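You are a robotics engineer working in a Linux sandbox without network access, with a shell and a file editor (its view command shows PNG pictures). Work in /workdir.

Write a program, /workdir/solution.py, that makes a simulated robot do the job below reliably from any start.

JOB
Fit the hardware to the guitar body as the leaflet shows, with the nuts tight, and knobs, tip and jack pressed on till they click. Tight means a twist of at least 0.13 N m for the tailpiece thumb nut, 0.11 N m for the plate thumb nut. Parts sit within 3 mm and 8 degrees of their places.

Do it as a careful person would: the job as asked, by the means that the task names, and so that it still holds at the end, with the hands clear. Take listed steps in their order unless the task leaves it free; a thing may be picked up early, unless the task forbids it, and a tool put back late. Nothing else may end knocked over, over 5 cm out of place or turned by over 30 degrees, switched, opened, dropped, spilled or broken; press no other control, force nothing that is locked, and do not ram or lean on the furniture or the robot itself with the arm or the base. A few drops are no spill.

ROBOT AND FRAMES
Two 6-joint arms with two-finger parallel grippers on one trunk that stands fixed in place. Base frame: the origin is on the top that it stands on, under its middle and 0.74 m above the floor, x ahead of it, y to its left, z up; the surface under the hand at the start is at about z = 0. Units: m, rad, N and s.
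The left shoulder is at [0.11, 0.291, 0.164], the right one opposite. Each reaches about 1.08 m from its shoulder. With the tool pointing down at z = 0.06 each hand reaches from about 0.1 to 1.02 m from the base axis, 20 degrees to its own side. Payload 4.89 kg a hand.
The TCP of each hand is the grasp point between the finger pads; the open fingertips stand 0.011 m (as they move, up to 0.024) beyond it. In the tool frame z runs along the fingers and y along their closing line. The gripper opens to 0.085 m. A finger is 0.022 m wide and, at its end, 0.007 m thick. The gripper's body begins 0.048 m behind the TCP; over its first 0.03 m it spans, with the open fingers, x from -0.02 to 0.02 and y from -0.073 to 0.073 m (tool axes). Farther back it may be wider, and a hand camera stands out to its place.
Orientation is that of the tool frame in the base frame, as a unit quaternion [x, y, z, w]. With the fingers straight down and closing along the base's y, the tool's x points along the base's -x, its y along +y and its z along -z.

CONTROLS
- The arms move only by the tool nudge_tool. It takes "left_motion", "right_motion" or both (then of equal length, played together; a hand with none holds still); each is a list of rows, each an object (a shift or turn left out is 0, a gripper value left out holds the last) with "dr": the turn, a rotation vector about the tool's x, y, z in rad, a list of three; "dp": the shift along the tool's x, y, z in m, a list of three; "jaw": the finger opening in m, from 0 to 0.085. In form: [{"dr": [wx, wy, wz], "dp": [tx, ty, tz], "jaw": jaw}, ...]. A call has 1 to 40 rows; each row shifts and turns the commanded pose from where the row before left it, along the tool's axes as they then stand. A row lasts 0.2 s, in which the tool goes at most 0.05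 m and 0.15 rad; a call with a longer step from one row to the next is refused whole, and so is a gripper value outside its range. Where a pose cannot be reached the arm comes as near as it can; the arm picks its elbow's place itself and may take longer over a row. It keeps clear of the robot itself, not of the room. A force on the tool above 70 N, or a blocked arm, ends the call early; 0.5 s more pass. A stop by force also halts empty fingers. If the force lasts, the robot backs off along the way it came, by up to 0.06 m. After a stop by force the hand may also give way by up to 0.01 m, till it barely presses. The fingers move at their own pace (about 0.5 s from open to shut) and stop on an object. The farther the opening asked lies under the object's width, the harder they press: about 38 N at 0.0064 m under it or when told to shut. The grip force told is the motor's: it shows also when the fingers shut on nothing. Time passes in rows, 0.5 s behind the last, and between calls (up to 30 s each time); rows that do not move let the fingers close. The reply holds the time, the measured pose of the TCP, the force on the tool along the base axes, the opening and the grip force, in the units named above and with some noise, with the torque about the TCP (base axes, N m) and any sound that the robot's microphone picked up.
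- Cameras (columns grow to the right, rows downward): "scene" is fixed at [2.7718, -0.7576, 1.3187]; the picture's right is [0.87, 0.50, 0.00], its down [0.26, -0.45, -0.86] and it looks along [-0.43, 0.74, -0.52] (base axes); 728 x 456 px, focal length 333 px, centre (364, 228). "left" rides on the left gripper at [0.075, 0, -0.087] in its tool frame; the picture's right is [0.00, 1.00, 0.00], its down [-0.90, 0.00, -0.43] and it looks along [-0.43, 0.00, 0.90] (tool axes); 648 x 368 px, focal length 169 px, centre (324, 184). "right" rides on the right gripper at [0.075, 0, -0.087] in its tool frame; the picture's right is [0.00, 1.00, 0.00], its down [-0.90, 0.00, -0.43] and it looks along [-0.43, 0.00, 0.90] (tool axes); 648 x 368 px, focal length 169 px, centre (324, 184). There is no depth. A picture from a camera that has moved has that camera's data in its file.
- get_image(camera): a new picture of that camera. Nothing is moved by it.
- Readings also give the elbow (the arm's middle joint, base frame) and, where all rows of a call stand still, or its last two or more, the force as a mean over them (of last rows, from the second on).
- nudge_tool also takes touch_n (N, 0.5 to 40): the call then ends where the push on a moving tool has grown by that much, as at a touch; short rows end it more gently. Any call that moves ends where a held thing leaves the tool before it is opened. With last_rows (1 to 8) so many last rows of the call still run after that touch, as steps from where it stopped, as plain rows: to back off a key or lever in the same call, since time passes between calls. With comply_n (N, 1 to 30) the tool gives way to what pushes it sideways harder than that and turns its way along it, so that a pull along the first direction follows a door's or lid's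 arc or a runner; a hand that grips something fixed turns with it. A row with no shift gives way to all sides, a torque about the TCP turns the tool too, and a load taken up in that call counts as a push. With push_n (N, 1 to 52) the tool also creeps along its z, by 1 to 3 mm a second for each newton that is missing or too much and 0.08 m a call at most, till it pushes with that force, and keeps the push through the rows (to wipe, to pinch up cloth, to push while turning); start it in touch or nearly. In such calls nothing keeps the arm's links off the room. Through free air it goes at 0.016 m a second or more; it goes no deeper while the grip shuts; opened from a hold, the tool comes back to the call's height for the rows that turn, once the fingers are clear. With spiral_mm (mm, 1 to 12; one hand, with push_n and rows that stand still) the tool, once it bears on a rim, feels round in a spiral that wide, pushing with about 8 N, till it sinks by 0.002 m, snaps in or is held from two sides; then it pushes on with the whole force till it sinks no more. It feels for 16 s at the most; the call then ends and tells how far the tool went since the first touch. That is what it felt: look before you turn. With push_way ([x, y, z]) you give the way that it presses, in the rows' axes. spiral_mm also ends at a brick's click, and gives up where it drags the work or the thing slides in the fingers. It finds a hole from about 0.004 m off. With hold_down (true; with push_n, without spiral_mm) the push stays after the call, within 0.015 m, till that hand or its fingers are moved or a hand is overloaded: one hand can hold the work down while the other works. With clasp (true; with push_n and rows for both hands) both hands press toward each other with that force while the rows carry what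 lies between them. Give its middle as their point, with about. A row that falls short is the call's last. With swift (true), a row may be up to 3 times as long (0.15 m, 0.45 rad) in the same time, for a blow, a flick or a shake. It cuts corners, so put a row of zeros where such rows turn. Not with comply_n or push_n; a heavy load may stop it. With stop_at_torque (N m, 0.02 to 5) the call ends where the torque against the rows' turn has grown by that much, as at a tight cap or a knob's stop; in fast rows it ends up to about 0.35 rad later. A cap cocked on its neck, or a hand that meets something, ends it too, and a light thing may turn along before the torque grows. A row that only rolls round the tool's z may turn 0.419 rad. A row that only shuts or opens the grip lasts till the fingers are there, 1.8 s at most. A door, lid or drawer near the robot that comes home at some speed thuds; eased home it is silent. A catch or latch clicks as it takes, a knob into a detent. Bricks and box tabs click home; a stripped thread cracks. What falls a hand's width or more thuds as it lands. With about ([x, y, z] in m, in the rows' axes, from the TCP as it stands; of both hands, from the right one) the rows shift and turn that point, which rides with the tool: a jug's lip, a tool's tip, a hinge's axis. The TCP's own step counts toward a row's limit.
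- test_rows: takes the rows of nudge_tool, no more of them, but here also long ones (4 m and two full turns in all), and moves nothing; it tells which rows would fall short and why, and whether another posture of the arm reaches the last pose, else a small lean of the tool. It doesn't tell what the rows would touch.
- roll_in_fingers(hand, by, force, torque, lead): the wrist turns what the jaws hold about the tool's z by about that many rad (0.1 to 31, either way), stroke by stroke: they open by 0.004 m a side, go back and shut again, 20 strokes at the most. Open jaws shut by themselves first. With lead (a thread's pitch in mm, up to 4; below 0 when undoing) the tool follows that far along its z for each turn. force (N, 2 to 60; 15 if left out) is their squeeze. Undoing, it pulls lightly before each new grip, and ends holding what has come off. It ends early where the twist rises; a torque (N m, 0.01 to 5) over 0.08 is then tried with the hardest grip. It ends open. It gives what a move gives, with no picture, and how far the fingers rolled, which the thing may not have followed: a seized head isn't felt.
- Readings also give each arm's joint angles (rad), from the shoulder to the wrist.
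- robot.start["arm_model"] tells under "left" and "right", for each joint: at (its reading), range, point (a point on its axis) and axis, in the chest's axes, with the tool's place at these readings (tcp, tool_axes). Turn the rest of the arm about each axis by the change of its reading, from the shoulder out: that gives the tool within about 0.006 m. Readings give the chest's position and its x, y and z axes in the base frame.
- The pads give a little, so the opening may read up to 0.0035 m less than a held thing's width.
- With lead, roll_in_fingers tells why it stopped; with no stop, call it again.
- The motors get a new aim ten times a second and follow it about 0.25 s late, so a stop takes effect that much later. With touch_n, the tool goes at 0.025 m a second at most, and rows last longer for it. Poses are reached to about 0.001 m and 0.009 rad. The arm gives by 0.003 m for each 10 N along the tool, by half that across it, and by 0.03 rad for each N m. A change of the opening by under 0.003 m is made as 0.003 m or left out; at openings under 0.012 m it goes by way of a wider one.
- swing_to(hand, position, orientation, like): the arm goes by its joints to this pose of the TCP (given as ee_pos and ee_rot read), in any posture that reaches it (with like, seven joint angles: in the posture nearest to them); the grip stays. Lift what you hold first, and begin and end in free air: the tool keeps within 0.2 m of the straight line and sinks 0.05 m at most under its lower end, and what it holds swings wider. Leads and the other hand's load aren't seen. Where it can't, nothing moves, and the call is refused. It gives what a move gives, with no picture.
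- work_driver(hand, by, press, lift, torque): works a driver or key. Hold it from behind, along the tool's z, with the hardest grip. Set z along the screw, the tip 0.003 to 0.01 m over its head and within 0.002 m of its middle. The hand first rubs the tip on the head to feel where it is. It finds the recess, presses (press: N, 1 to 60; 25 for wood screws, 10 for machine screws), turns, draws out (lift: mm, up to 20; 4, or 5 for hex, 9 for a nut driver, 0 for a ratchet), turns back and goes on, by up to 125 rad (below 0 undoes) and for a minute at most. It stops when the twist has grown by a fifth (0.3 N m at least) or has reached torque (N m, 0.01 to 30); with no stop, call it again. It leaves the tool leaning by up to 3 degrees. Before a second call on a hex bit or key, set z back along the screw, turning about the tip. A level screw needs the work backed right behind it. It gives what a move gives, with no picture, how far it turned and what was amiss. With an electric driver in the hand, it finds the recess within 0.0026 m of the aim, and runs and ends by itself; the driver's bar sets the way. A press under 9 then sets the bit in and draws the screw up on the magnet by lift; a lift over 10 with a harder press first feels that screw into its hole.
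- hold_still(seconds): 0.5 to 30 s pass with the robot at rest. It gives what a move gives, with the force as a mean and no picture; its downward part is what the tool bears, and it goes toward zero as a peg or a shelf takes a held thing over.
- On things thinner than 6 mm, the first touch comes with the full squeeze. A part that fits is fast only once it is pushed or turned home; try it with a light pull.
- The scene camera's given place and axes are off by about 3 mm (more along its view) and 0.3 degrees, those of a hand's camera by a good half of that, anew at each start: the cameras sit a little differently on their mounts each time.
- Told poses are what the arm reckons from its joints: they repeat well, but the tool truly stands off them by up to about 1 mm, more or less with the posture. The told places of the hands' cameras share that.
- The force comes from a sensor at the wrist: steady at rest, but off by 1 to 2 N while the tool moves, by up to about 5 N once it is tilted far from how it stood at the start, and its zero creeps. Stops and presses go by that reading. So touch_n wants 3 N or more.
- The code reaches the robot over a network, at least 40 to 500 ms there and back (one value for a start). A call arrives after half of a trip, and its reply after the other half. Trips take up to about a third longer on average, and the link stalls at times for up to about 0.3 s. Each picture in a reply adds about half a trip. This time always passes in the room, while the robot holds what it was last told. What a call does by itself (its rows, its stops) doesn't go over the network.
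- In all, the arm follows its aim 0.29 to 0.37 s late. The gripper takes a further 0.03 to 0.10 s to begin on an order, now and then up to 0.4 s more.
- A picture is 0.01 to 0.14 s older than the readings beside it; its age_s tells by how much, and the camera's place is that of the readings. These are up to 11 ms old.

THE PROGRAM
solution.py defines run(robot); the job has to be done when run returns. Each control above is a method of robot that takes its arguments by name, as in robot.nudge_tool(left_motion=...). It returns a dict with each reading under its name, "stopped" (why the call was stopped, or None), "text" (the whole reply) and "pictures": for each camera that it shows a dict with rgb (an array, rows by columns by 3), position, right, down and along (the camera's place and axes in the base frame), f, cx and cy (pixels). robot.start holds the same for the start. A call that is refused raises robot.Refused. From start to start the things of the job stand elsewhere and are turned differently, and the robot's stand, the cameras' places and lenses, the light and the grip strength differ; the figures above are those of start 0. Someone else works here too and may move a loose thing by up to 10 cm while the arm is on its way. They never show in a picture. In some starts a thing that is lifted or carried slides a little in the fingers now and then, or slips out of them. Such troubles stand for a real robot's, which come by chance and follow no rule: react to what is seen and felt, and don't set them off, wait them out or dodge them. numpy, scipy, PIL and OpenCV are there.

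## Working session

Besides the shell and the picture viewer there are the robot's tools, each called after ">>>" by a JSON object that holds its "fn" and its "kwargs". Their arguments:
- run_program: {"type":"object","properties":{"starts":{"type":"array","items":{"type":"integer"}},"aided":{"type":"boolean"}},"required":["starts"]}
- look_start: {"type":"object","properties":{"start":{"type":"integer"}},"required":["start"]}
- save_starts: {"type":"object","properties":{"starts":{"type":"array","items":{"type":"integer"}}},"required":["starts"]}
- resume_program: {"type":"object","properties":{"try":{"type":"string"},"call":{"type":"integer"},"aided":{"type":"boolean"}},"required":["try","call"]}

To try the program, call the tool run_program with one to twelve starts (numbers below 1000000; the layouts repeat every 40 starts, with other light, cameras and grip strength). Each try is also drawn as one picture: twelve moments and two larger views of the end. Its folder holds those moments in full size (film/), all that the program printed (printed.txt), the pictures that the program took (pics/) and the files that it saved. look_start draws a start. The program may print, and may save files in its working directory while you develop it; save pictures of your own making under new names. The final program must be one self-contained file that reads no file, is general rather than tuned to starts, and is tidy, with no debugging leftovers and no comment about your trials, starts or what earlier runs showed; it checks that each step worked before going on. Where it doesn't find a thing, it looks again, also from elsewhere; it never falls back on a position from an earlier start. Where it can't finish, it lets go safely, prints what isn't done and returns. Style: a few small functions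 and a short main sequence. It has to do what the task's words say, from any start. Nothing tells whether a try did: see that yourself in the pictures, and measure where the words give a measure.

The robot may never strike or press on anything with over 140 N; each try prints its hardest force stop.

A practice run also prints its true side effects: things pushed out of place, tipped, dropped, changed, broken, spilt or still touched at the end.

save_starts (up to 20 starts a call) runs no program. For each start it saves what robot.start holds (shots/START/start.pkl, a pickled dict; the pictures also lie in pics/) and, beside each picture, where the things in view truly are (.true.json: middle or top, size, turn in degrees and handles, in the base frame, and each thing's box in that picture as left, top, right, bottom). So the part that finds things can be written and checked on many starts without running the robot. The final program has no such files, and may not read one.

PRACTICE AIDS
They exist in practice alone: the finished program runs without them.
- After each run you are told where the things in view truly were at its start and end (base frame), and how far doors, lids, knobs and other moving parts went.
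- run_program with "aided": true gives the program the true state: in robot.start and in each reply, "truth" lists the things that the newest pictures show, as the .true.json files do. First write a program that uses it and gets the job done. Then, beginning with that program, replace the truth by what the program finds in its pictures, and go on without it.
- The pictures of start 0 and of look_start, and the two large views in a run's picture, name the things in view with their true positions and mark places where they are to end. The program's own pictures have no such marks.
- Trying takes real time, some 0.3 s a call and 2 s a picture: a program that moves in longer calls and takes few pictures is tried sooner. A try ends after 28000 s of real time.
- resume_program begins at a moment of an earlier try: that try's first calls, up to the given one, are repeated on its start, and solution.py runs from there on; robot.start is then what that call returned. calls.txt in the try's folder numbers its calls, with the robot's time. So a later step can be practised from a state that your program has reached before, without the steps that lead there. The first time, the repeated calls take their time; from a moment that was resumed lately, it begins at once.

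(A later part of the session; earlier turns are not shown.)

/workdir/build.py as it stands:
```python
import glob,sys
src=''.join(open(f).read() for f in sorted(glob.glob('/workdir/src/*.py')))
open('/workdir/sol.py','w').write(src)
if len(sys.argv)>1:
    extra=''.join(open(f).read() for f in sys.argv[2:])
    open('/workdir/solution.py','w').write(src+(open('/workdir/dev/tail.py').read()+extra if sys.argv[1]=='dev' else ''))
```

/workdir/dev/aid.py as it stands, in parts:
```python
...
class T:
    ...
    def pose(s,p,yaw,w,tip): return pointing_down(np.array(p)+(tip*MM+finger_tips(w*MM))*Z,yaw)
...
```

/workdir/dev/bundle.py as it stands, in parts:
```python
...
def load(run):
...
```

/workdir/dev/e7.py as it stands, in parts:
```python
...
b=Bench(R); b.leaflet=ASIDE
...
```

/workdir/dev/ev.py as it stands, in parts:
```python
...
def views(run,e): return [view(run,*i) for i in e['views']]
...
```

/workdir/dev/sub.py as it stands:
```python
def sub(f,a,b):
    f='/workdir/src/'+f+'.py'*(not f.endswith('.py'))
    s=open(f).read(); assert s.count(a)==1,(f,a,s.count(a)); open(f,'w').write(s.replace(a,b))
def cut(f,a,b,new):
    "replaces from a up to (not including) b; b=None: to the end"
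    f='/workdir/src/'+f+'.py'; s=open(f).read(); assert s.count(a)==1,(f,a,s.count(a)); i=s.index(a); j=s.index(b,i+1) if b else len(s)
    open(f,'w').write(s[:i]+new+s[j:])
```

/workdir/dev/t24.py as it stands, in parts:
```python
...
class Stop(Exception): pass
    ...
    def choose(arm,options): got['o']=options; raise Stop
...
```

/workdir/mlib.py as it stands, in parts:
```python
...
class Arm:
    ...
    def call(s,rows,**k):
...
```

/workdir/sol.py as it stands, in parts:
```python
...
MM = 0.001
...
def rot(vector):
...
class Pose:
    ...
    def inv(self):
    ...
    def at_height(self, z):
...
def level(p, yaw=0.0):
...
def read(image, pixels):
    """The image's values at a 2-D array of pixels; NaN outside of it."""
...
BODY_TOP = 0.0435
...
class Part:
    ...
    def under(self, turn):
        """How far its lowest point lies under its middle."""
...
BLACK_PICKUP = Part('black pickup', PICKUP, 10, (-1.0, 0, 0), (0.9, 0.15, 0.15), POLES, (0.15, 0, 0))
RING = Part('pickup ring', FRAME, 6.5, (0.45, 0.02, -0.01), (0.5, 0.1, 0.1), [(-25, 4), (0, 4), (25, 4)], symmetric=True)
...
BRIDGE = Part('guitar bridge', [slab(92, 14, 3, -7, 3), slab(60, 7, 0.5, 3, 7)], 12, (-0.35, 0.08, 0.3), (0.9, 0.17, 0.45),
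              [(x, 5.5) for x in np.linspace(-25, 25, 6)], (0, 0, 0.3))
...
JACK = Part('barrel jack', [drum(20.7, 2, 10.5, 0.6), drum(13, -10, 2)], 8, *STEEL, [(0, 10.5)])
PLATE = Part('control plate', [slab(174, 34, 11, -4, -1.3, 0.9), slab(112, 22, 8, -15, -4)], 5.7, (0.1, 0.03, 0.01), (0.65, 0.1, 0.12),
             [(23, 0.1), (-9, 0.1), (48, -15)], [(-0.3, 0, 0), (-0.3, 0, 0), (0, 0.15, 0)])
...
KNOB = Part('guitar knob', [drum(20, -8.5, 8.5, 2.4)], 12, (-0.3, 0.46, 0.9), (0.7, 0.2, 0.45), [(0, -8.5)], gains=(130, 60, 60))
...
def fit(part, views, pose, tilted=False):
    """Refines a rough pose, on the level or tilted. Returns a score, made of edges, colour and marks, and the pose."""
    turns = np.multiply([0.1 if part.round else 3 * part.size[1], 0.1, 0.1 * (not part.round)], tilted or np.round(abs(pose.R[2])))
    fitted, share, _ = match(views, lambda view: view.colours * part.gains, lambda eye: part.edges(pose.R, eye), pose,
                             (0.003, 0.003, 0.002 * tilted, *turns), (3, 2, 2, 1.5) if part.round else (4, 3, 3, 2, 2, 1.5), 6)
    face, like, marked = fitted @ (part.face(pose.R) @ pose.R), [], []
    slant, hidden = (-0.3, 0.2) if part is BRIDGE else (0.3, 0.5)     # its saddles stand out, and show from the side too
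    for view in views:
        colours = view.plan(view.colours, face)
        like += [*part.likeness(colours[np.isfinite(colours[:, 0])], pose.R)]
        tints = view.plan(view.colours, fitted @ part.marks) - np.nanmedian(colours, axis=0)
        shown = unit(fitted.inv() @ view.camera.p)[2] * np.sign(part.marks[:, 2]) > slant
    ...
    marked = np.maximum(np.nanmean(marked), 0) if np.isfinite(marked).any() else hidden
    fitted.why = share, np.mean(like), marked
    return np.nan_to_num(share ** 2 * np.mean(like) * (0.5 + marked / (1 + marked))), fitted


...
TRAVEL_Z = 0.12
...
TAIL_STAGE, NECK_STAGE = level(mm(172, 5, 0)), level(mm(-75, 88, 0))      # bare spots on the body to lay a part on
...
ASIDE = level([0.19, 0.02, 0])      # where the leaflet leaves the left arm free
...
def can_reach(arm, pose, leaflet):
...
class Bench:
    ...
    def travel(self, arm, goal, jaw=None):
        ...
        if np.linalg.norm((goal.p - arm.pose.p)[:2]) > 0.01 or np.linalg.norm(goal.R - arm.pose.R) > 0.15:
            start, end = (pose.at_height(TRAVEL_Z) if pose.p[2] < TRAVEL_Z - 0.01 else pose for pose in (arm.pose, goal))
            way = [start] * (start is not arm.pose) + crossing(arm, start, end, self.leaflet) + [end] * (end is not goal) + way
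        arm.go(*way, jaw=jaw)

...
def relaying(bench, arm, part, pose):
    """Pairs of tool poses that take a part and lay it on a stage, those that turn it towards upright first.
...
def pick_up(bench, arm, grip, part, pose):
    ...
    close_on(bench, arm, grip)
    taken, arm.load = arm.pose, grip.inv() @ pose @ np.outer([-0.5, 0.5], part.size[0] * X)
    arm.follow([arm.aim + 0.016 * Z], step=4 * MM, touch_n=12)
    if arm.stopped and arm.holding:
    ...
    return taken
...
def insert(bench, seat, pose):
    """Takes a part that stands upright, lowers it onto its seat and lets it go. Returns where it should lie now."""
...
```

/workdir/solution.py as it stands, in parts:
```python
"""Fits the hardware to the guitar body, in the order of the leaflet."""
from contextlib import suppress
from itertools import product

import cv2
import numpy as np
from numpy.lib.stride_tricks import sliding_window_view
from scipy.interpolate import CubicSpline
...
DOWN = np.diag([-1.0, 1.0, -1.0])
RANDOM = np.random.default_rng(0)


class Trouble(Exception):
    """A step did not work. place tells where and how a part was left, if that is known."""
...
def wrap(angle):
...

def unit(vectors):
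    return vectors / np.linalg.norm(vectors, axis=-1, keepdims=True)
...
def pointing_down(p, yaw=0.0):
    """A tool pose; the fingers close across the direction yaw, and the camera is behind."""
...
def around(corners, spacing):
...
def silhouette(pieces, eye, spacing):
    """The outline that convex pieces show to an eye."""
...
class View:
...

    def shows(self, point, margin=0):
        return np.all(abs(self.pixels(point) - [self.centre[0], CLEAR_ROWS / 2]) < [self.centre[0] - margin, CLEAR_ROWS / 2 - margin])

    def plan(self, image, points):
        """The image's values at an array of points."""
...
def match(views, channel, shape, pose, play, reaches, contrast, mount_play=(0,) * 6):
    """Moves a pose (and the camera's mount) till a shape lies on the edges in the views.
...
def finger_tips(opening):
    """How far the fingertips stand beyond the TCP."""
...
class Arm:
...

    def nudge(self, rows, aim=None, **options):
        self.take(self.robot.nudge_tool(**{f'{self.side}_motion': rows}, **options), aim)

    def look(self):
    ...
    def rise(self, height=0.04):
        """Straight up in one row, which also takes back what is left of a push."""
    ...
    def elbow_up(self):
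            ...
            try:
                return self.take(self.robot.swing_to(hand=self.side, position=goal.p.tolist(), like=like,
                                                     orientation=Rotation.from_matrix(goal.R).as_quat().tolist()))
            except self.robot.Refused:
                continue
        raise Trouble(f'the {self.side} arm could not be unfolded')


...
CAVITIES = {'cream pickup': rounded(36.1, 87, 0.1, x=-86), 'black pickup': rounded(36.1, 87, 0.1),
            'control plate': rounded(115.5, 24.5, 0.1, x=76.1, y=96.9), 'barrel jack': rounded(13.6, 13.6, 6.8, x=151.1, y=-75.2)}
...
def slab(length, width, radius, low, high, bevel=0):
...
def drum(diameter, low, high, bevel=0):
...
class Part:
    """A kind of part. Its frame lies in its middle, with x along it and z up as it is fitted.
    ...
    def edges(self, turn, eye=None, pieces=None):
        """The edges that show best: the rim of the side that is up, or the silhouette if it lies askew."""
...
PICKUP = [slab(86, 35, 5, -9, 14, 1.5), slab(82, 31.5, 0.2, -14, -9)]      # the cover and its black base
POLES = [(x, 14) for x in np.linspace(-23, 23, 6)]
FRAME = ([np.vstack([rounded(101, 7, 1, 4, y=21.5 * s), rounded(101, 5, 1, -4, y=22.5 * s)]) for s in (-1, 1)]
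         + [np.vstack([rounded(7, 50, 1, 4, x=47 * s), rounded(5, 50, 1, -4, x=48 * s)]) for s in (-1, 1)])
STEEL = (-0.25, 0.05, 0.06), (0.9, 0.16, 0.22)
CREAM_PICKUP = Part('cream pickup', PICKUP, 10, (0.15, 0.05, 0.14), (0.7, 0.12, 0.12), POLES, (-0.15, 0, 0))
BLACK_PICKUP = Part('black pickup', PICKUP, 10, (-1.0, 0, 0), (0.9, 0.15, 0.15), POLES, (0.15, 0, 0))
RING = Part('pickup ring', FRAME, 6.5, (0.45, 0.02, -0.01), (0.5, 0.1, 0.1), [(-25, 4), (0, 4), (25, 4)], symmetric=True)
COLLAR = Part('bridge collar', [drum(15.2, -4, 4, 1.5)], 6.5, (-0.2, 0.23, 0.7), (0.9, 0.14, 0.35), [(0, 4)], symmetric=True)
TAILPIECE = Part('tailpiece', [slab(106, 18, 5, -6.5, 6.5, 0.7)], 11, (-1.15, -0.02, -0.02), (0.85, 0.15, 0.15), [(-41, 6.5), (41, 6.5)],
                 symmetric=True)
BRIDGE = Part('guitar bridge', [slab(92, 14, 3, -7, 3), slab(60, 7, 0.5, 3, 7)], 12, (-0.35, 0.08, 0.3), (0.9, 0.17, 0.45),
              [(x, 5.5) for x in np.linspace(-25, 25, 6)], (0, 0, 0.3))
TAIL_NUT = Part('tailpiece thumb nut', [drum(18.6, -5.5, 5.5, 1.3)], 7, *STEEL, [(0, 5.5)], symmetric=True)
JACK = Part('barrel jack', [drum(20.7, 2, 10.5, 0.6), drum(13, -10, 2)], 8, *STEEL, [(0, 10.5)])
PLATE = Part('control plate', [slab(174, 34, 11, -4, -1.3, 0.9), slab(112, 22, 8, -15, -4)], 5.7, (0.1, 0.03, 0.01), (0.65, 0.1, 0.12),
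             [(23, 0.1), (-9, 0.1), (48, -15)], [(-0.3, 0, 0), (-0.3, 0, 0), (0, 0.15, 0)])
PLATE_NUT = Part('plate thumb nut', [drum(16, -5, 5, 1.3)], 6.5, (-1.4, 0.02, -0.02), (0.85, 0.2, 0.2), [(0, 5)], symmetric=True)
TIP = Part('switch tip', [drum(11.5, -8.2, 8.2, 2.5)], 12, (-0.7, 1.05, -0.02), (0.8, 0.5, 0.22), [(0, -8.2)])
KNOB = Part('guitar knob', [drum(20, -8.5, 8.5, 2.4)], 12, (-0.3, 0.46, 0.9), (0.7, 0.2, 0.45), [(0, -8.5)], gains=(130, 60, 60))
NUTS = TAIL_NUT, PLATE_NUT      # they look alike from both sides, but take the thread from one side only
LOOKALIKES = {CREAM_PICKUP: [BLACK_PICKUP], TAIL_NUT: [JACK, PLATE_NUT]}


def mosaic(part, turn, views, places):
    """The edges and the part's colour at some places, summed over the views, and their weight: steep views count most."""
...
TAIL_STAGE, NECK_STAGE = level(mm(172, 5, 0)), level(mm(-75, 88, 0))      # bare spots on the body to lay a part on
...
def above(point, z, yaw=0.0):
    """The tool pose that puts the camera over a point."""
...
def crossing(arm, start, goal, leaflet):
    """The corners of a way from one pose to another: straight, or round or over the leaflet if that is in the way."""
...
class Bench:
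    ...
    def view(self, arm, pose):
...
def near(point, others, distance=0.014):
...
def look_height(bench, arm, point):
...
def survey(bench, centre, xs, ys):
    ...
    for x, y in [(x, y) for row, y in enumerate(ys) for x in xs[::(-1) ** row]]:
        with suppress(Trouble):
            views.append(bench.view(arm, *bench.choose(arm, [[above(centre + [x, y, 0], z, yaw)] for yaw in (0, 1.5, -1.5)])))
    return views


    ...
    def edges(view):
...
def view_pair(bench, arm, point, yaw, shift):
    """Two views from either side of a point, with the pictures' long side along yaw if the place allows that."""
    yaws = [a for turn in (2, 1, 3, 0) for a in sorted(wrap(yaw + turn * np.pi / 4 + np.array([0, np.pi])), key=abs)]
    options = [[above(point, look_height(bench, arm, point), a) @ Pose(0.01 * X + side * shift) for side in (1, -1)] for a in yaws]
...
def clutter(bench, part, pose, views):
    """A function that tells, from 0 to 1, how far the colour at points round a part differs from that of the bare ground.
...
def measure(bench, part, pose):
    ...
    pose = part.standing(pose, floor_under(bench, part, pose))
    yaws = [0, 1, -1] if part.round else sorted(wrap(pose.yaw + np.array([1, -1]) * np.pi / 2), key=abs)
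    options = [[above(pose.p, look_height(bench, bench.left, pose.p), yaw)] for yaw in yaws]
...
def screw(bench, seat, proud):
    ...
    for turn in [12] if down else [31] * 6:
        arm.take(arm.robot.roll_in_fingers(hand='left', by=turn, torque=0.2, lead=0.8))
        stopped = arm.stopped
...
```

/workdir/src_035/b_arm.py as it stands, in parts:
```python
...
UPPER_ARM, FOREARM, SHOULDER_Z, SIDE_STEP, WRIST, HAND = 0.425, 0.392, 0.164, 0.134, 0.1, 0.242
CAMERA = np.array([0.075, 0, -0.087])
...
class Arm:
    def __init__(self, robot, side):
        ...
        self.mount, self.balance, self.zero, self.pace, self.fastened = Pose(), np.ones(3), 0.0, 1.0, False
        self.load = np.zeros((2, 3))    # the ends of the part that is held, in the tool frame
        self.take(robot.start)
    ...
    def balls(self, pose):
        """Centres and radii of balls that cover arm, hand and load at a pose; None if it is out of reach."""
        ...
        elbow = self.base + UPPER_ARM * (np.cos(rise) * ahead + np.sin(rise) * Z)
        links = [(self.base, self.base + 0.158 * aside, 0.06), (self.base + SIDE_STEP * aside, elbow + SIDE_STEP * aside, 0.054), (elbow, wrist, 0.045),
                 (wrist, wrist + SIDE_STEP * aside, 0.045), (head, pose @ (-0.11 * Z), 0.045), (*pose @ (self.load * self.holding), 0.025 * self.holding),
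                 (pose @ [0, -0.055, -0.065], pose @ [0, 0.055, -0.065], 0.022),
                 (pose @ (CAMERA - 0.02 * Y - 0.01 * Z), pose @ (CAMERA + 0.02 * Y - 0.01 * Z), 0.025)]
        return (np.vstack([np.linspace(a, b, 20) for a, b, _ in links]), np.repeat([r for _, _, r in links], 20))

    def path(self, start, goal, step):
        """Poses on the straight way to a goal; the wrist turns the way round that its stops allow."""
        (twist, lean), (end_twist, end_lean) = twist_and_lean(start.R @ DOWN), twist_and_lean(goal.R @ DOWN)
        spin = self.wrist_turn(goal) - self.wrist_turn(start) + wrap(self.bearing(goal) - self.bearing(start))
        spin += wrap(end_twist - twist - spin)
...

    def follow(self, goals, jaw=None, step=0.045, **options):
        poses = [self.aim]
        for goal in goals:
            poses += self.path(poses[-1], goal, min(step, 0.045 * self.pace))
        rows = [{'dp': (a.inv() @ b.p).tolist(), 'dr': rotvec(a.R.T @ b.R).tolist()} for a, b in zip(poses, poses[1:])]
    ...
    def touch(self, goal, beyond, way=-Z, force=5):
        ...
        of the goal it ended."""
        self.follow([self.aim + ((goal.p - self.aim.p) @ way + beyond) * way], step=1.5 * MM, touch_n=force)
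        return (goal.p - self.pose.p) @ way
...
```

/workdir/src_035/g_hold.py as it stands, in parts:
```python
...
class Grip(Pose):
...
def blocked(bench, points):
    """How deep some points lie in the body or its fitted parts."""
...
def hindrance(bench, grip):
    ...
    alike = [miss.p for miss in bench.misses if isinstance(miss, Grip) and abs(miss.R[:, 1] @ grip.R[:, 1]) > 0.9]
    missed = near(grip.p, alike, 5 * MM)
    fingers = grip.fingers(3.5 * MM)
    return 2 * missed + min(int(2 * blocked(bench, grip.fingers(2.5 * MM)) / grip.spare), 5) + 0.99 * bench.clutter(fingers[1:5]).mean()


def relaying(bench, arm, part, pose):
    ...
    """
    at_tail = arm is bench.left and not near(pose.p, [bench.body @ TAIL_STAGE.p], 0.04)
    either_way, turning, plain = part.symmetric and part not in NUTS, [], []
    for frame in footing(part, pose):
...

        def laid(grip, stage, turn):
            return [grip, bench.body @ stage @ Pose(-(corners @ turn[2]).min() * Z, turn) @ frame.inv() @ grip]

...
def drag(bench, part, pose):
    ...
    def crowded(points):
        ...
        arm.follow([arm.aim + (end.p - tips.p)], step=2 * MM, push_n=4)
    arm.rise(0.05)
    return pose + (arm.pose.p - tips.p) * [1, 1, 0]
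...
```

```bash
cd /workdir/dev; python3 - <<'E'
from sub import *
sub('b_arm' if 'self.load = ' in open('../src/b_arm.py').read() else 'a_core',"np.zeros((2, 3))    # the ends of the part that is held, in the tool frame","np.zeros((2, 4, 3))     # the corners at either end of the part that is held, in the tool frame")
f='b_arm'
sub(f,"""        links = [(self.base, self.base + 0.158 * aside, 0.06), (self.base + SIDE_STEP * aside, elbow + SIDE_STEP * aside, 0.054), (elbow, wrist, 0.045),
                 (wrist, wrist + SIDE_STEP * aside, 0.045), (head, pose @ (-0.11 * Z), 0.045), (*pose @ (self.load * self.holding), 0.025 * self.holding),
                 (pose @ [0, -0.055, -0.065], pose @ [0, 0.055, -0.065], 0.022),
                 (pose @ (CAMERA - 0.02 * Y - 0.01 * Z), pose @ (CAMERA + 0.02 * Y - 0.01 * Z), 0.025)]
        return (np.vstack([np.linspace(a, b, 20) for a, b, _ in links]), np.repeat([r for _, _, r in links], 20))
""","""        links = [(self.base, self.base + 0.158 * aside, 0.06),
                 (self.base + SIDE_STEP * aside, elbow + SIDE_STEP * aside, 0.054),
                 (elbow, wrist, 0.045),
                 (wrist, wrist + SIDE_STEP * aside, 0.045),
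                 (head, pose @ (-0.11 * Z), 0.045),
                 (pose @ [0, -0.055, -0.065], pose @ [0, 0.055, -0.065], 0.022),
                 (pose @ (CAMERA - 0.02 * Y - 0.01 * Z), pose @ (CAMERA + 0.02 * Y - 0.01 * Z), 0.025),
                 (*pose @ (self.load.mean(axis=1) * self.holding), 0.025 * self.holding)]
        return np.vstack([np.linspace(a, b, 20) for a, b, _ in links]), np.repeat([r for _, _, r in links], 20)
""")
sub(f,"""    def follow(self, goals""","""    def dip(self, goal):
        \"\"\"How far under the TCP the load hangs, at the most, on the way to a goal.\"\"\"
        return self.holding * max(-(self.load @ pose.R[2]).min() for pose in [self.pose] + self.path(self.pose, goal, 1))

    def follow(self, goals""")
sub(f,"min(step, 0.045 * self.pace))","step * self.pace)")
sub(f,"step=1.5 * MM, touch_n=force","step=1.2 * MM, touch_n=force")
sub('e_bench',"""            start, end = (pose.at_height(TRAVEL_Z) if pose.p[2] < TRAVEL_Z - 0.01 else pose for pose in (arm.pose, goal))
""","""            height = max(TRAVEL_Z, BODY_TOP + 0.043 + arm.dip(goal))
            start, end = (pose.at_height(height) if pose.p[2] < height - 0.01 else pose for pose in (arm.pose, goal))
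""")
sub('g_hold',"""    taken, arm.load = arm.pose, grip.inv() @ pose @ np.outer([-0.5, 0.5], part.size[0] * X)
""","""    box = np.reshape(list(product(*zip(part.corners.min(axis=0), part.corners.max(axis=0)))), (2, 4, 3))
    taken, arm.load = arm.pose, grip.inv() @ pose @ box
""")
E
cd ..; python3 build.py; cat > dev/t42.py <<'E'
from e7 import *
b.body=level([0.6,0.28,BODY_TOP],np.pi/2); b.clutter=lambda p:np.zeros(p.size//3); arm=b.left
for part,roll,where in ((BLACK_PICKUP,0,NECK_STAGE),(BLACK_PICKUP,90,NECK_STAGE),(BLACK_PICKUP,180,NECK_STAGE),(PLATE,0,NECK_STAGE),(PLATE,63,NECK_STAGE),(RING,0,NECK_STAGE),(RING,80,NECK_STAGE),(BRIDGE,90,NECK_STAGE),(JACK,90,NECK_STAGE),(KNOB,0,NECK_STAGE),(KNOB,180,NECK_STAGE)):
    R=rot(np.radians(roll)*X); pose=b.body@where@Pose(part.under(R)*Z,R); out=[]
    for take,put in [o for o in relaying(b,arm,part,pose) if all(can_reach(arm,p,ASIDE) for p in o)][:4]:
        box=np.reshape(list(product(*zip(part.corners.min(axis=0), part.corners.max(axis=0)))), (2, 4, 3))
        arm.load=take.inv()@pose@box; arm.holding=True; arm.pose=take; out.append(round(1e3*(BODY_TOP+0.043+arm.dip(put)))); assert arm.balls(take) is not None; arm.holding=False
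    print(part.name,roll,out)
E
cd dev; python3 t42.py; grep -n "step=" ../src/*.py | cut -c1-160
```

```text
black pickup 0 [128, 128, 128, 128]
black pickup 90 [151, 161, 141, 155]
black pickup 180 [146, 156, 135, 146]
control plate 0 [118, 118, 118, 118]
control plate 63 [151, 161, 141, 183]
pickup ring 0 [109, 112, 112, 109]
pickup ring 80 [162, 171, 154, 167]
guitar bridge 90 [133, 144, 123, 142]
barrel jack 90 [113, 113, 113, 113]
guitar knob 0 [116, 116, 116, 116]
guitar knob 180 [120, 121, 121, 121]
../src/b_arm.py:95:    def follow(self, goals, jaw=None, step=0.045, **options):
../src/b_arm.py:119:        self.go(goal, step=0.015)
../src/b_arm.py:128:        self.follow([self.aim + ((goal.p - self.aim.p) @ way + beyond) * way], step=1.2 * MM, touch_n=force)
../src/e_bench.py:111:            arm.go(grip, step=0.02)
../src/e_bench.py:115:                arm.follow([arm.pose + 5 * MM * Z, put + 5 * MM * Z, put + 2 * MM * Z], step=0.016)
../src/g_hold.py:115:    arm.follow([arm.aim + 0.016 * Z], step=4 * MM, touch_n=12)
../src/g_hold.py:138:        arm.go(arm.aim + unit(goal.R[:, 2] * [-1, -1, 0]) * 0.03, step=3 * MM, jaw=arm.opening)
../src/g_hold.py:182:        arm.follow([arm.aim + (end.p - tips.p)], step=2 * MM, push_n=4)
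```

```bash
cd /workdir; python3 - <<'E'
import sys; sys.path.insert(0,'dev')
from sub import *
sub('d_parts',"    fitted.why = share, np.mean(like), marked\n","")
open('build.py','w').write('''import glob,sys
src=''.join(open(f).read() for f in sorted(glob.glob('/workdir/src/*.py')))
key="    return np.nan_to_num(share ** 2"; assert src.count(key)==1
dev=src.replace(key,"    fitted.why = share, np.mean(like), marked\\n"+key)
open('/workdir/sol.py','w').write(dev)
if len(sys.argv)>1:
    extra=''.join(open(f).read() for f in sys.argv[2:])
    open('/workdir/solution.py','w').write(dev+open('/workdir/dev/tail.py').read()+extra if sys.argv[1]=='dev' else src)
''')
E
python3 build.py final; python3 - <<'E'
import ast,re,collections
s=open('/workdir/solution.py').read(); t=ast.parse(s)
names=collections.Counter(re.findall(r'[A-Za-z_]\w*',s))
defs=[n.name for n in ast.walk(t) if isinstance(n,(ast.FunctionDef,ast.ClassDef))]+[n.id for n in ast.walk(t) if isinstance(n,ast.Name) and isinstance(n.ctx,ast.Store)]+[n.attr for n in ast.walk(t) if isinstance(n,ast.Attribute) and isinstance(n.ctx,ast.Store)]
print('once:',[d for d in set(defs) if names[d]<2])
for f in ast.walk(t):
    if isinstance(f,ast.FunctionDef):
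        st={n.id for n in ast.walk(f) if isinstance(n,ast.Name) and isinstance(n.ctx,ast.Store)}|{a.arg for a in f.args.args}; ld={n.id for n in ast.walk(f) if isinstance(n,ast.Name) and isinstance(n.ctx,ast.Load)}
        if st-ld-{'_','self'}: print('unused',f.name,st-ld-{'_'})
        if f.end_lineno-f.lineno>24: print('long',f.name,f.end_lineno-f.lineno)
L=s.split('\n'); print(len(L),'lines; >130:',sum(len(l)>130 for l in L),'>120',sum(len(l)>120 for l in L))
for i,l in enumerate(L):
    if len(l)>132: print(i+1,len(l),l)
E
```

```text
once: ['__neg__', '__matmul__']
long match 38
long spot_leaflet 26
long spot 25
long relaying 36
long drag 26
unused press {'proud'}
long fit_part 25
1599 lines; >130: 12 >120 55
177 134         return np.all(abs(self.pixels(point) - [self.centre[0], CLEAR_ROWS / 2]) < [self.centre[0] - margin, CLEAR_ROWS / 2 - margin])
628 135         pieces = self.pieces[:1] if self is PLATE else self.pieces[1:] if self.pieces is PICKUP and inverted else pieces or self.pieces
655 137 TAILPIECE = Part('tailpiece', [slab(106, 18, 5, -6.5, 6.5, 0.7)], 11, (-1.15, -0.02, -0.02), (0.85, 0.15, 0.15), [(-41, 6.5), (41, 6.5)],
661 135 PLATE = Part('control plate', [slab(174, 34, 11, -4, -1.3, 0.9), slab(112, 22, 8, -15, -4)], 5.7, (0.1, 0.03, 0.01), (0.65, 0.1, 0.12),
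744 142             steps = RANDOM.normal(0, spread, (500, 6)) * RANDOM.integers(2, size=(500, 6)) * RANDOM.random((500, 1)) ** 2 * (blur - 0.6) / 1.6
928 141         goal, = self.choose(arm, [[pointing_down(point + finger_tips(0) * Z, a)] for a in sorted(wrap(yaw + np.array([0, np.pi])), key=abs)])
1243 136     return 2 * missed + min(int(2 * blocked(bench, grip.fingers(2.5 * MM)) / grip.spare), 5) + 0.99 * bench.clutter(fingers[1:5]).mean()
1362 137     costs = [crowded(area + shift / 2) + crowded(area + shift) + crowded(margin + shift) + 2 * np.linalg.norm(shift) for shift in shifts]
1385 138     begin, end = bench.choose(arm, [[pointing_down(tips + way * out, wall.yaw + turn) for way in (0.016, -0.019)] for turn in (np.pi, 0)])
```

```bash
cd /workdir; grep -l -E "Traceback|Error" runs/0[23]*/printed.txt; python3 - <<'E'
import ast,re
s=open('/workdir/solution.py').read(); t=ast.parse(s)
used={n.id for n in ast.walk(t) if isinstance(n,ast.Name) and isinstance(n.ctx,ast.Load)}|{n.attr for n in ast.walk(t) if isinstance(n,ast.Attribute) and isinstance(n.ctx,ast.Load)}
defs={n.name for n in ast.walk(t) if isinstance(n,(ast.FunctionDef,ast.ClassDef))}|{n.id for n in ast.walk(t) if isinstance(n,ast.Name) and isinstance(n.ctx,ast.Store)}|{n.attr for n in ast.walk(t) if isinstance(n,ast.Attribute) and isinstance(n.ctx,ast.Store)}
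print([d for d in defs-used if not d.startswith('_')])
for i,l in enumerate(s.split('\n')):
    if len(l)>125: print(i+1,len(l),l)
E
```

```text
['shows', 'run']
177 134         return np.all(abs(self.pixels(point) - [self.centre[0], CLEAR_ROWS / 2]) < [self.centre[0] - margin, CLEAR_ROWS / 2 - margin])
371 126         return [Pose(start.p + t * (goal.p - start.p), rot(lean + t * (end_lean - lean)) @ rot((twist + t * spin) * Z) @ DOWN)
454 130             'control plate': rounded(115.5, 24.5, 0.1, x=76.1, y=96.9), 'barrel jack': rounded(13.6, 13.6, 6.8, x=151.1, y=-75.2)}
465 131     return sum((-around(corners, 6 * MM) for name, corners in CAVITIES.items() if name not in [seat.part.name for seat in fitted]),
579 126     def __init__(self, name, pieces, depth, colour, spread, marks, tint=(-0.3, 0, 0), gains=(100, 170, 170), symmetric=False):
628 135         pieces = self.pieces[:1] if self is PLATE else self.pieces[1:] if self.pieces is PICKUP and inverted else pieces or self.pieces
655 137 TAILPIECE = Part('tailpiece', [slab(106, 18, 5, -6.5, 6.5, 0.7)], 11, (-1.15, -0.02, -0.02), (0.85, 0.15, 0.15), [(-41, 6.5), (41, 6.5)],
661 135 PLATE = Part('control plate', [slab(174, 34, 11, -4, -1.3, 0.9), slab(112, 22, 8, -15, -4)], 5.7, (0.1, 0.03, 0.01), (0.65, 0.1, 0.12),
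663 129 PLATE_NUT = Part('plate thumb nut', [drum(16, -5, 5, 1.3)], 6.5, (-1.4, 0.02, -0.02), (0.85, 0.2, 0.2), [(0, 5)], symmetric=True)
665 129 KNOB = Part('guitar knob', [drum(20, -8.5, 8.5, 2.4)], 12, (-0.3, 0.46, 0.9), (0.7, 0.2, 0.45), [(0, -8.5)], gains=(130, 60, 60))
719 131     turns = np.multiply([0.1 if part.round else 3 * part.size[1], 0.1, 0.1 * (not part.round)], tilted or np.round(abs(pose.R[2])))
721 127                              (0.003, 0.003, 0.002 * tilted, *turns), (3, 2, 2, 1.5) if part.round else (4, 3, 3, 2, 2, 1.5), 6)
744 142             steps = RANDOM.normal(0, spread, (500, 6)) * RANDOM.integers(2, size=(500, 6)) * RANDOM.random((500, 1)) ** 2 * (blur - 0.6) / 1.6
848 127             way = [start] * (start is not arm.pose) + crossing(arm, start, end, self.leaflet) + [end] * (end is not goal) + way
928 141         goal, = self.choose(arm, [[pointing_down(point + finger_tips(0) * Z, a)] for a in sorted(wrap(yaw + np.array([0, np.pi])), key=abs)])
986 126     left = point[1] > bench.body.p[1] - 0.2 and can_reach(bench.left, pointing_down([point[0] + 0.01, point[1], 0.04]), ASIDE)
1008 126             views.append(bench.view(arm, *bench.choose(arm, [[above(centre + [x, y, 0], z, yaw)] for yaw in (0, 1.5, -1.5)])))
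1094 131     options = [[above(point, look_height(bench, arm, point), a) @ Pose(0.01 * X + side * shift) for side in (1, -1)] for a in yaws]
1243 136     return 2 * missed + min(int(2 * blocked(bench, grip.fingers(2.5 * MM)) / grip.spare), 5) + 0.99 * bench.clutter(fingers[1:5]).mean()
1267 127             plain.append(laid(grip, TAIL_STAGE if at_tail else NECK_STAGE, rot((at_tail and not part.round) * -np.pi / 2 * Z)))
1362 137     costs = [crowded(area + shift / 2) + crowded(area + shift) + crowded(margin + shift) + 2 * np.linalg.norm(shift) for shift in shifts]
1385 138     begin, end = bench.choose(arm, [[pointing_down(tips + way * out, wall.yaw + turn) for way in (0.016, -0.019)] for turn in (np.pi, 0)])
```

```bash
cd /workdir/dev; python3 - <<'E'
from sub import *
import glob
def anyf(a,b):
    fs=[f for f in glob.glob('/workdir/src/*.py') if a in open(f).read()]
    assert len(fs)==1,(a,fs); sub(fs[0].split('/')[-1],a,b)
anyf('''"""Fits the hardware to the guitar body, in the order of the leaflet."""
from contextlib''','''"""Fits the hardware to the guitar body, in the order of the leaflet.

The left hand fits everything. The right hand fetches what is out of its reach and lays it on the body. Parts are found
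with the hand cameras, turned upright if need be, and felt on their seats before the next one is taken.
"""
import warnings
from contextlib''')
anyf('''RANDOM = np.random.default_rng(0)
''','''RANDOM = np.random.default_rng(0)
warnings.simplefilter('ignore', RuntimeWarning)     # places outside a picture read as NaN
''')
cut('a_core','    def shows(','    def plan(','')
anyf('''def unit(vectors):''','''def both_ways(yaw):
    """A direction and its opposite, the one that points more ahead first."""
    return sorted(wrap(yaw + np.array([0, np.pi])), key=abs)


def unit(vectors):''')
anyf('''        goal, = self.choose(arm, [[pointing_down(point + finger_tips(0) * Z, a)] for a in sorted(wrap(yaw + np.array([0, np.pi])), key=abs)])
''','''        goal, = self.choose(arm, [[pointing_down(point + finger_tips(0) * Z, a)] for a in both_ways(yaw)])
''')
anyf("for a in sorted(wrap(yaw + turn * np.pi / 4 + np.array([0, np.pi])), key=abs)]","for a in both_ways(yaw + turn * np.pi / 4)]")
anyf("sorted(wrap(pose.yaw + np.array([1, -1]) * np.pi / 2), key=abs)","both_ways(pose.yaw + np.pi / 2)")
anyf('''    begin, end = bench.choose(arm, [[pointing_down(tips + way * out, wall.yaw + turn) for way in (0.016, -0.019)] for turn in (np.pi, 0)])
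''','''    options = [[pointing_down(tips + way * out, yaw) for way in (0.016, -0.019)] for yaw in both_ways(wall.yaw)]
    begin, end = bench.choose(arm, options)
''')
anyf('''        return [Pose(start.p + t * (goal.p - start.p), rot(lean + t * (end_lean - lean)) @ rot((twist + t * spin) * Z) @ DOWN)
                for t in''','''        return [Pose(start.p + t * (goal.p - start.p),
                     rot(lean + t * (end_lean - lean)) @ rot((twist + t * spin) * Z) @ DOWN)
                for t in''')
anyf('''x=76.1, y=96.9), 'barrel jack\'''','''x=76.1, y=96.9),
            'barrel jack\'''')
anyf('''    return sum((-around(corners, 6 * MM) for name, corners in CAVITIES.items() if name not in [seat.part.name for seat in fitted]),
''','''    filled = [seat.part.name for seat in fitted]
    return sum((-around(corners, 6 * MM) for name, corners in CAVITIES.items() if name not in filled),
''')
anyf("marks, tint=(-0.3, 0, 0), gains=(100, 170, 170), symmetric=False):","marks, tint=(-0.3, 0, 0), gains=(100, 170, 170),\n                 symmetric=False):")
anyf('''        pieces = self.pieces[:1] if self is PLATE else self.pieces[1:] if self.pieces is PICKUP and inverted else pieces or self.pieces
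        return silhouette(pieces, eye''','''        if self is PLATE:
            pieces = self.pieces[:1]
        elif self.pieces is PICKUP and inverted:
            pieces = self.pieces[1:]
        return silhouette(pieces or self.pieces, eye''')
cut('d_parts',"CREAM_PICKUP = Part(","NUTS = TAIL_NUT",'''CREAM_PICKUP = Part('cream pickup', PICKUP, 10, (0.15, 0.05, 0.14), (0.7, 0.12, 0.12), POLES, (-0.15, 0, 0))
BLACK_PICKUP = Part('black pickup', PICKUP, 10, (-1.0, 0, 0), (0.9, 0.15, 0.15), POLES, (0.15, 0, 0))
RING = Part('pickup ring', FRAME, 6.5, (0.45, 0.02, -0.01), (0.5, 0.1, 0.1),
            [(-25, 4), (0, 4), (25, 4)], symmetric=True)
COLLAR = Part('bridge collar', [drum(15.2, -4, 4, 1.5)], 6.5, (-0.2, 0.23, 0.7), (0.9, 0.14, 0.35),
              [(0, 4)], symmetric=True)
TAILPIECE = Part('tailpiece', [slab(106, 18, 5, -6.5, 6.5, 0.7)], 11, (-1.15, -0.02, -0.02), (0.85, 0.15, 0.15),
                 [(-41, 6.5), (41, 6.5)], symmetric=True)
BRIDGE = Part('guitar bridge', [slab(92, 14, 3, -7, 3), slab(60, 7, 0.5, 3, 7)], 12, (-0.35, 0.08, 0.3),
              (0.9, 0.17, 0.45), [(x, 5.5) for x in np.linspace(-25, 25, 6)], (0, 0, 0.3))
TAIL_NUT = Part('tailpiece thumb nut', [drum(18.6, -5.5, 5.5, 1.3)], 7, *STEEL, [(0, 5.5)], symmetric=True)
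JACK = Part('barrel jack', [drum(20.7, 2, 10.5, 0.6), drum(13, -10, 2)], 8, *STEEL, [(0, 10.5)])
PLATE = Part('control plate', [slab(174, 34, 11, -4, -1.3, 0.9), slab(112, 22, 8, -15, -4)], 5.7, (0.1, 0.03, 0.01),
             (0.65, 0.1, 0.12), [(23, 0.1), (-9, 0.1), (48, -15)], [(-0.3, 0, 0), (-0.3, 0, 0), (0, 0.15, 0)])
PLATE_NUT = Part('plate thumb nut', [drum(16, -5, 5, 1.3)], 6.5, (-1.4, 0.02, -0.02), (0.85, 0.2, 0.2),
                 [(0, 5)], symmetric=True)
TIP = Part('switch tip', [drum(11.5, -8.2, 8.2, 2.5)], 12, (-0.7, 1.05, -0.02), (0.8, 0.5, 0.22), [(0, -8.2)])
KNOB = Part('guitar knob', [drum(20, -8.5, 8.5, 2.4)], 12, (-0.3, 0.46, 0.9), (0.7, 0.2, 0.45),
            [(0, -8.5)], gains=(130, 60, 60))
''')
anyf('''    turns = np.multiply([0.1 if part.round else 3 * part.size[1], 0.1, 0.1 * (not part.round)], tilted or np.round(abs(pose.R[2])))
    fitted, share, _ = match(views, lambda view: view.colours * part.gains, lambda eye: part.edges(pose.R, eye), pose,
                             (0.003, 0.003, 0.002 * tilted, *turns), (3, 2, 2, 1.5) if part.round else (4, 3, 3, 2, 2, 1.5), 6)
''','''    turns, reaches = ((0.1, 0.1, 0), (3, 2, 2, 1.5)) if part.round else ((3 * part.size[1], 0.1, 0.1), (4, 3, 3, 2, 2, 1.5))
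    play = (0.003, 0.003, 0.002 * tilted, *np.multiply(turns, tilted or np.round(abs(pose.R[2]))))
    fitted, share, _ = match(views, lambda view: view.colours * part.gains, lambda eye: part.edges(pose.R, eye),
                             pose, play, reaches, 6)
''')
anyf('''            steps = RANDOM.normal(0, spread, (500, 6)) * RANDOM.integers(2, size=(500, 6)) * RANDOM.random((500, 1)) ** 2 * (blur - 0.6) / 1.6
''','''            steps = RANDOM.normal(0, spread, (500, 6)) * RANDOM.integers(2, size=(500, 6))
            steps *= RANDOM.random((500, 1)) ** 2 * (blur - 0.6) / 1.6
''')
anyf('''            way = [start] * (start is not arm.pose) + crossing(arm, start, end, self.leaflet) + [end] * (end is not goal) + way
''','''            corners = crossing(arm, start, end, self.leaflet)
            way = [start] * (start is not arm.pose) + corners + [end] * (end is not goal) + way
''')
anyf('''    left = point[1] > bench.body.p[1] - 0.2 and can_reach(bench.left, pointing_down([point[0] + 0.01, point[1], 0.04]), ASIDE)
    return bench.left if left or point[1] > bench.body.p[1] + 0.1 else bench.right
''','''    side, pose = point[1] - bench.body.p[1], pointing_down([point[0] + 0.01, point[1], 0.04])
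    return bench.left if side > 0.1 or side > -0.2 and can_reach(bench.left, pose, ASIDE) else bench.right
''')
anyf('''        with suppress(Trouble):
            views.append(bench.view(arm, *bench.choose(arm, [[above(centre + [x, y, 0], z, yaw)] for yaw in (0, 1.5, -1.5)])))
''','''        options = [[above(centre + [x, y, 0], z, yaw)] for yaw in (0, 1.5, -1.5)]
        with suppress(Trouble):
            views.append(bench.view(arm, *bench.choose(arm, options)))
''')
anyf('''    options = [[above(point, look_height(bench, arm, point), a) @ Pose(0.01 * X + side * shift) for side in (1, -1)] for a in yaws]
''','''    z = look_height(bench, arm, point)
    options = [[above(point, z, a) @ Pose(0.01 * X + side * shift) for side in (1, -1)] for a in yaws]
''')
anyf('''    missed = near(grip.p, alike, 5 * MM)
    fingers = grip.fingers(3.5 * MM)
    return 2 * missed + min(int(2 * blocked(bench, grip.fingers(2.5 * MM)) / grip.spare), 5) + 0.99 * bench.clutter(fingers[1:5]).mean()
''','''    blocking = min(int(2 * blocked(bench, grip.fingers(2.5 * MM)) / grip.spare), 5)
    return 2 * near(grip.p, alike, 5 * MM) + blocking + 0.99 * bench.clutter(grip.fingers(3.5 * MM)[1:5]).mean()
''')
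anyf('''            plain.append(laid(grip, TAIL_STAGE if at_tail else NECK_STAGE, rot((at_tail and not part.round) * -np.pi / 2 * Z)))
''','''            plain.append(laid(grip, stage, rot((stage is TAIL_STAGE and not part.round) * -np.pi / 2 * Z)))
''')
anyf('''    at_tail = arm is bench.left and not near(pose.p, [bench.body @ TAIL_STAGE.p], 0.04)
''','''    stage = TAIL_STAGE if arm is bench.left and not near(pose.p, [bench.body @ TAIL_STAGE.p], 0.04) else NECK_STAGE
''')
anyf('''        def laid(grip, stage, turn):
            return [grip, bench.body @ stage @ Pose(''','''        def laid(grip, place, turn):
            return [grip, bench.body @ place @ Pose(''')
anyf('''    costs = [crowded(area + shift / 2) + crowded(area + shift) + crowded(margin + shift) + 2 * np.linalg.norm(shift) for shift in shifts]
''','''    costs = [crowded(area + shift / 2) + crowded(area + shift) + crowded(margin + shift) + 2 * np.linalg.norm(shift)
             for shift in shifts]
''')
anyf('''    def nudge(self, rows, aim=None, **options):
        self.take(self.robot.nudge_tool(**{f'{self.side}_motion': rows}, **options), aim)
''','''    def call(self, control, aim=None, **arguments):
        try:
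            self.take(control(**arguments), aim)
        except self.robot.Refused as refusal:
            raise Trouble(f'a move was refused ({refusal})')

    def nudge(self, rows, aim=None, **options):
        self.call(self.robot.nudge_tool, aim, **{f'{self.side}_motion': rows}, **options)
''')
anyf('''            try:
                return self.take(self.robot.swing_to(hand=self.side, position=goal.p.tolist(), like=like,
                                                     orientation=Rotation.from_matrix(goal.R).as_quat().tolist()))
            except self.robot.Refused:
                continue
''','''            with suppress(Trouble):
                return self.call(self.robot.swing_to, hand=self.side, position=goal.p.tolist(), like=like,
                                 orientation=Rotation.from_matrix(goal.R).as_quat().tolist())
''')
anyf("arm.take(arm.robot.roll_in_fingers(hand='left', by=turn, torque=0.2, lead=0.8))","arm.call(arm.robot.roll_in_fingers, hand='left', by=turn, torque=0.2, lead=0.8)")
s=open('/workdir/src/g_hold.py').read(); print(s.count('arm.rise(0.05)')); open('/workdir/src/g_hold.py','w').write(s.replace('arm.rise(0.05)','arm.rise(0.048)'))
E
cd ..; python3 build.py final; python3 -c "import solution"; cd dev; python3 t42.py; OMP_NUM_THREADS=1 python3 t24.py 033_start48:38 033_start48:42 033_start58:19; OMP_NUM_THREADS=1 timeout 500 python3 e7.py 033_start4 034 > /tmp/e7_c.txt 2>&1; diff <(head -13 /tmp/e7_b.txt) <(head -13 /tmp/e7_c.txt); sed -n '/^def make_fast/,$p' ../solution.py | head -5; awk 'length>125' ../solution.py
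```

```text
2
black pickup 0 [128, 128, 128, 128]
black pickup 90 [151, 161, 141, 155]
black pickup 180 [146, 156, 135, 146]
control plate 0 [118, 118, 118, 118]
control plate 63 [151, 161, 141, 183]
pickup ring 0 [109, 112, 112, 109]
pickup ring 80 [162, 171, 154, 167]
guitar bridge 90 [133, 144, 123, 142]
barrel jack 90 [113, 113, 113, 113]
guitar knob 0 [116, 116, 116, 116]
guitar knob 180 [120, 121, 121, 121]
033_start48:38 control plate 0.37 tilt 63 61 left ready False hemmed False [0.0, 0.0, 0.0, 0.0, 0.0, 0.0, 0.0, 0.0] plain [1.0, 1.0] drag [11. -6.  0.] 0.0s 0.1s
033_start48:42 control plate 0.49 tilt 56 61 left ready False hemmed False [0.0, 0.0, 0.0, 0.0, 0.0, 0.0, 0.0, 0.0] plain [4.0, 4.0] drag [12. 22.  0.] 0.0s 0.1s
033_start58:19 tailpiece thumb nut 0.19 tilt 90 90 left ready False hemmed False [0.01, 0.01, 0.01, 0.07, 0.0, 0.07, 0.0, 0.18] plain [0.07, 0.07, 0.2, 0.2] drag [  6. -11.   0.] 0.0s 0.1s
2c2
< barrel jack          true 11 [0.24 0.3  0.63] false 35 [0.11 0.26 0.4 ] worst ratio 0.78
---
> barrel jack          true 11 [0.24 0.3  0.63] false 35 [0.1  0.27 0.41] worst ratio 0.78
5,7c5,7
< control plate        true 28 [0.21 0.41 0.9 ] false 4 [0.07 0.14 0.17] worst ratio 0.84
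< cream pickup         true 15 [0.33 0.47 0.67] false 3 [0.36 0.37 0.38] worst ratio 0.85
< guitar bridge        true 14 [0.34 0.38 0.59] false 9 [0.1  0.13 0.19] worst ratio 0.6
---
> control plate        true 29 [0.21 0.41 0.85] false 4 [0.03 0.09 0.1 ] worst ratio 0.87
> cream pickup         true 15 [0.33 0.47 0.67] false 3 [0.36 0.36 0.36] worst ratio 0.85
> guitar bridge        true 14 [0.35 0.38 0.59] false 9 [0.09 0.11 0.11] worst ratio 0.6
def make_fast(bench, seat):
    """Feels for the part on its seat, and fastens it if it lies there. Returns whether it is home and fast."""
    proud = feel_top(bench, seat)
    if proud > seat.drive + 1.3 * MM:
        proud = feel_top(bench, seat, [12])
```

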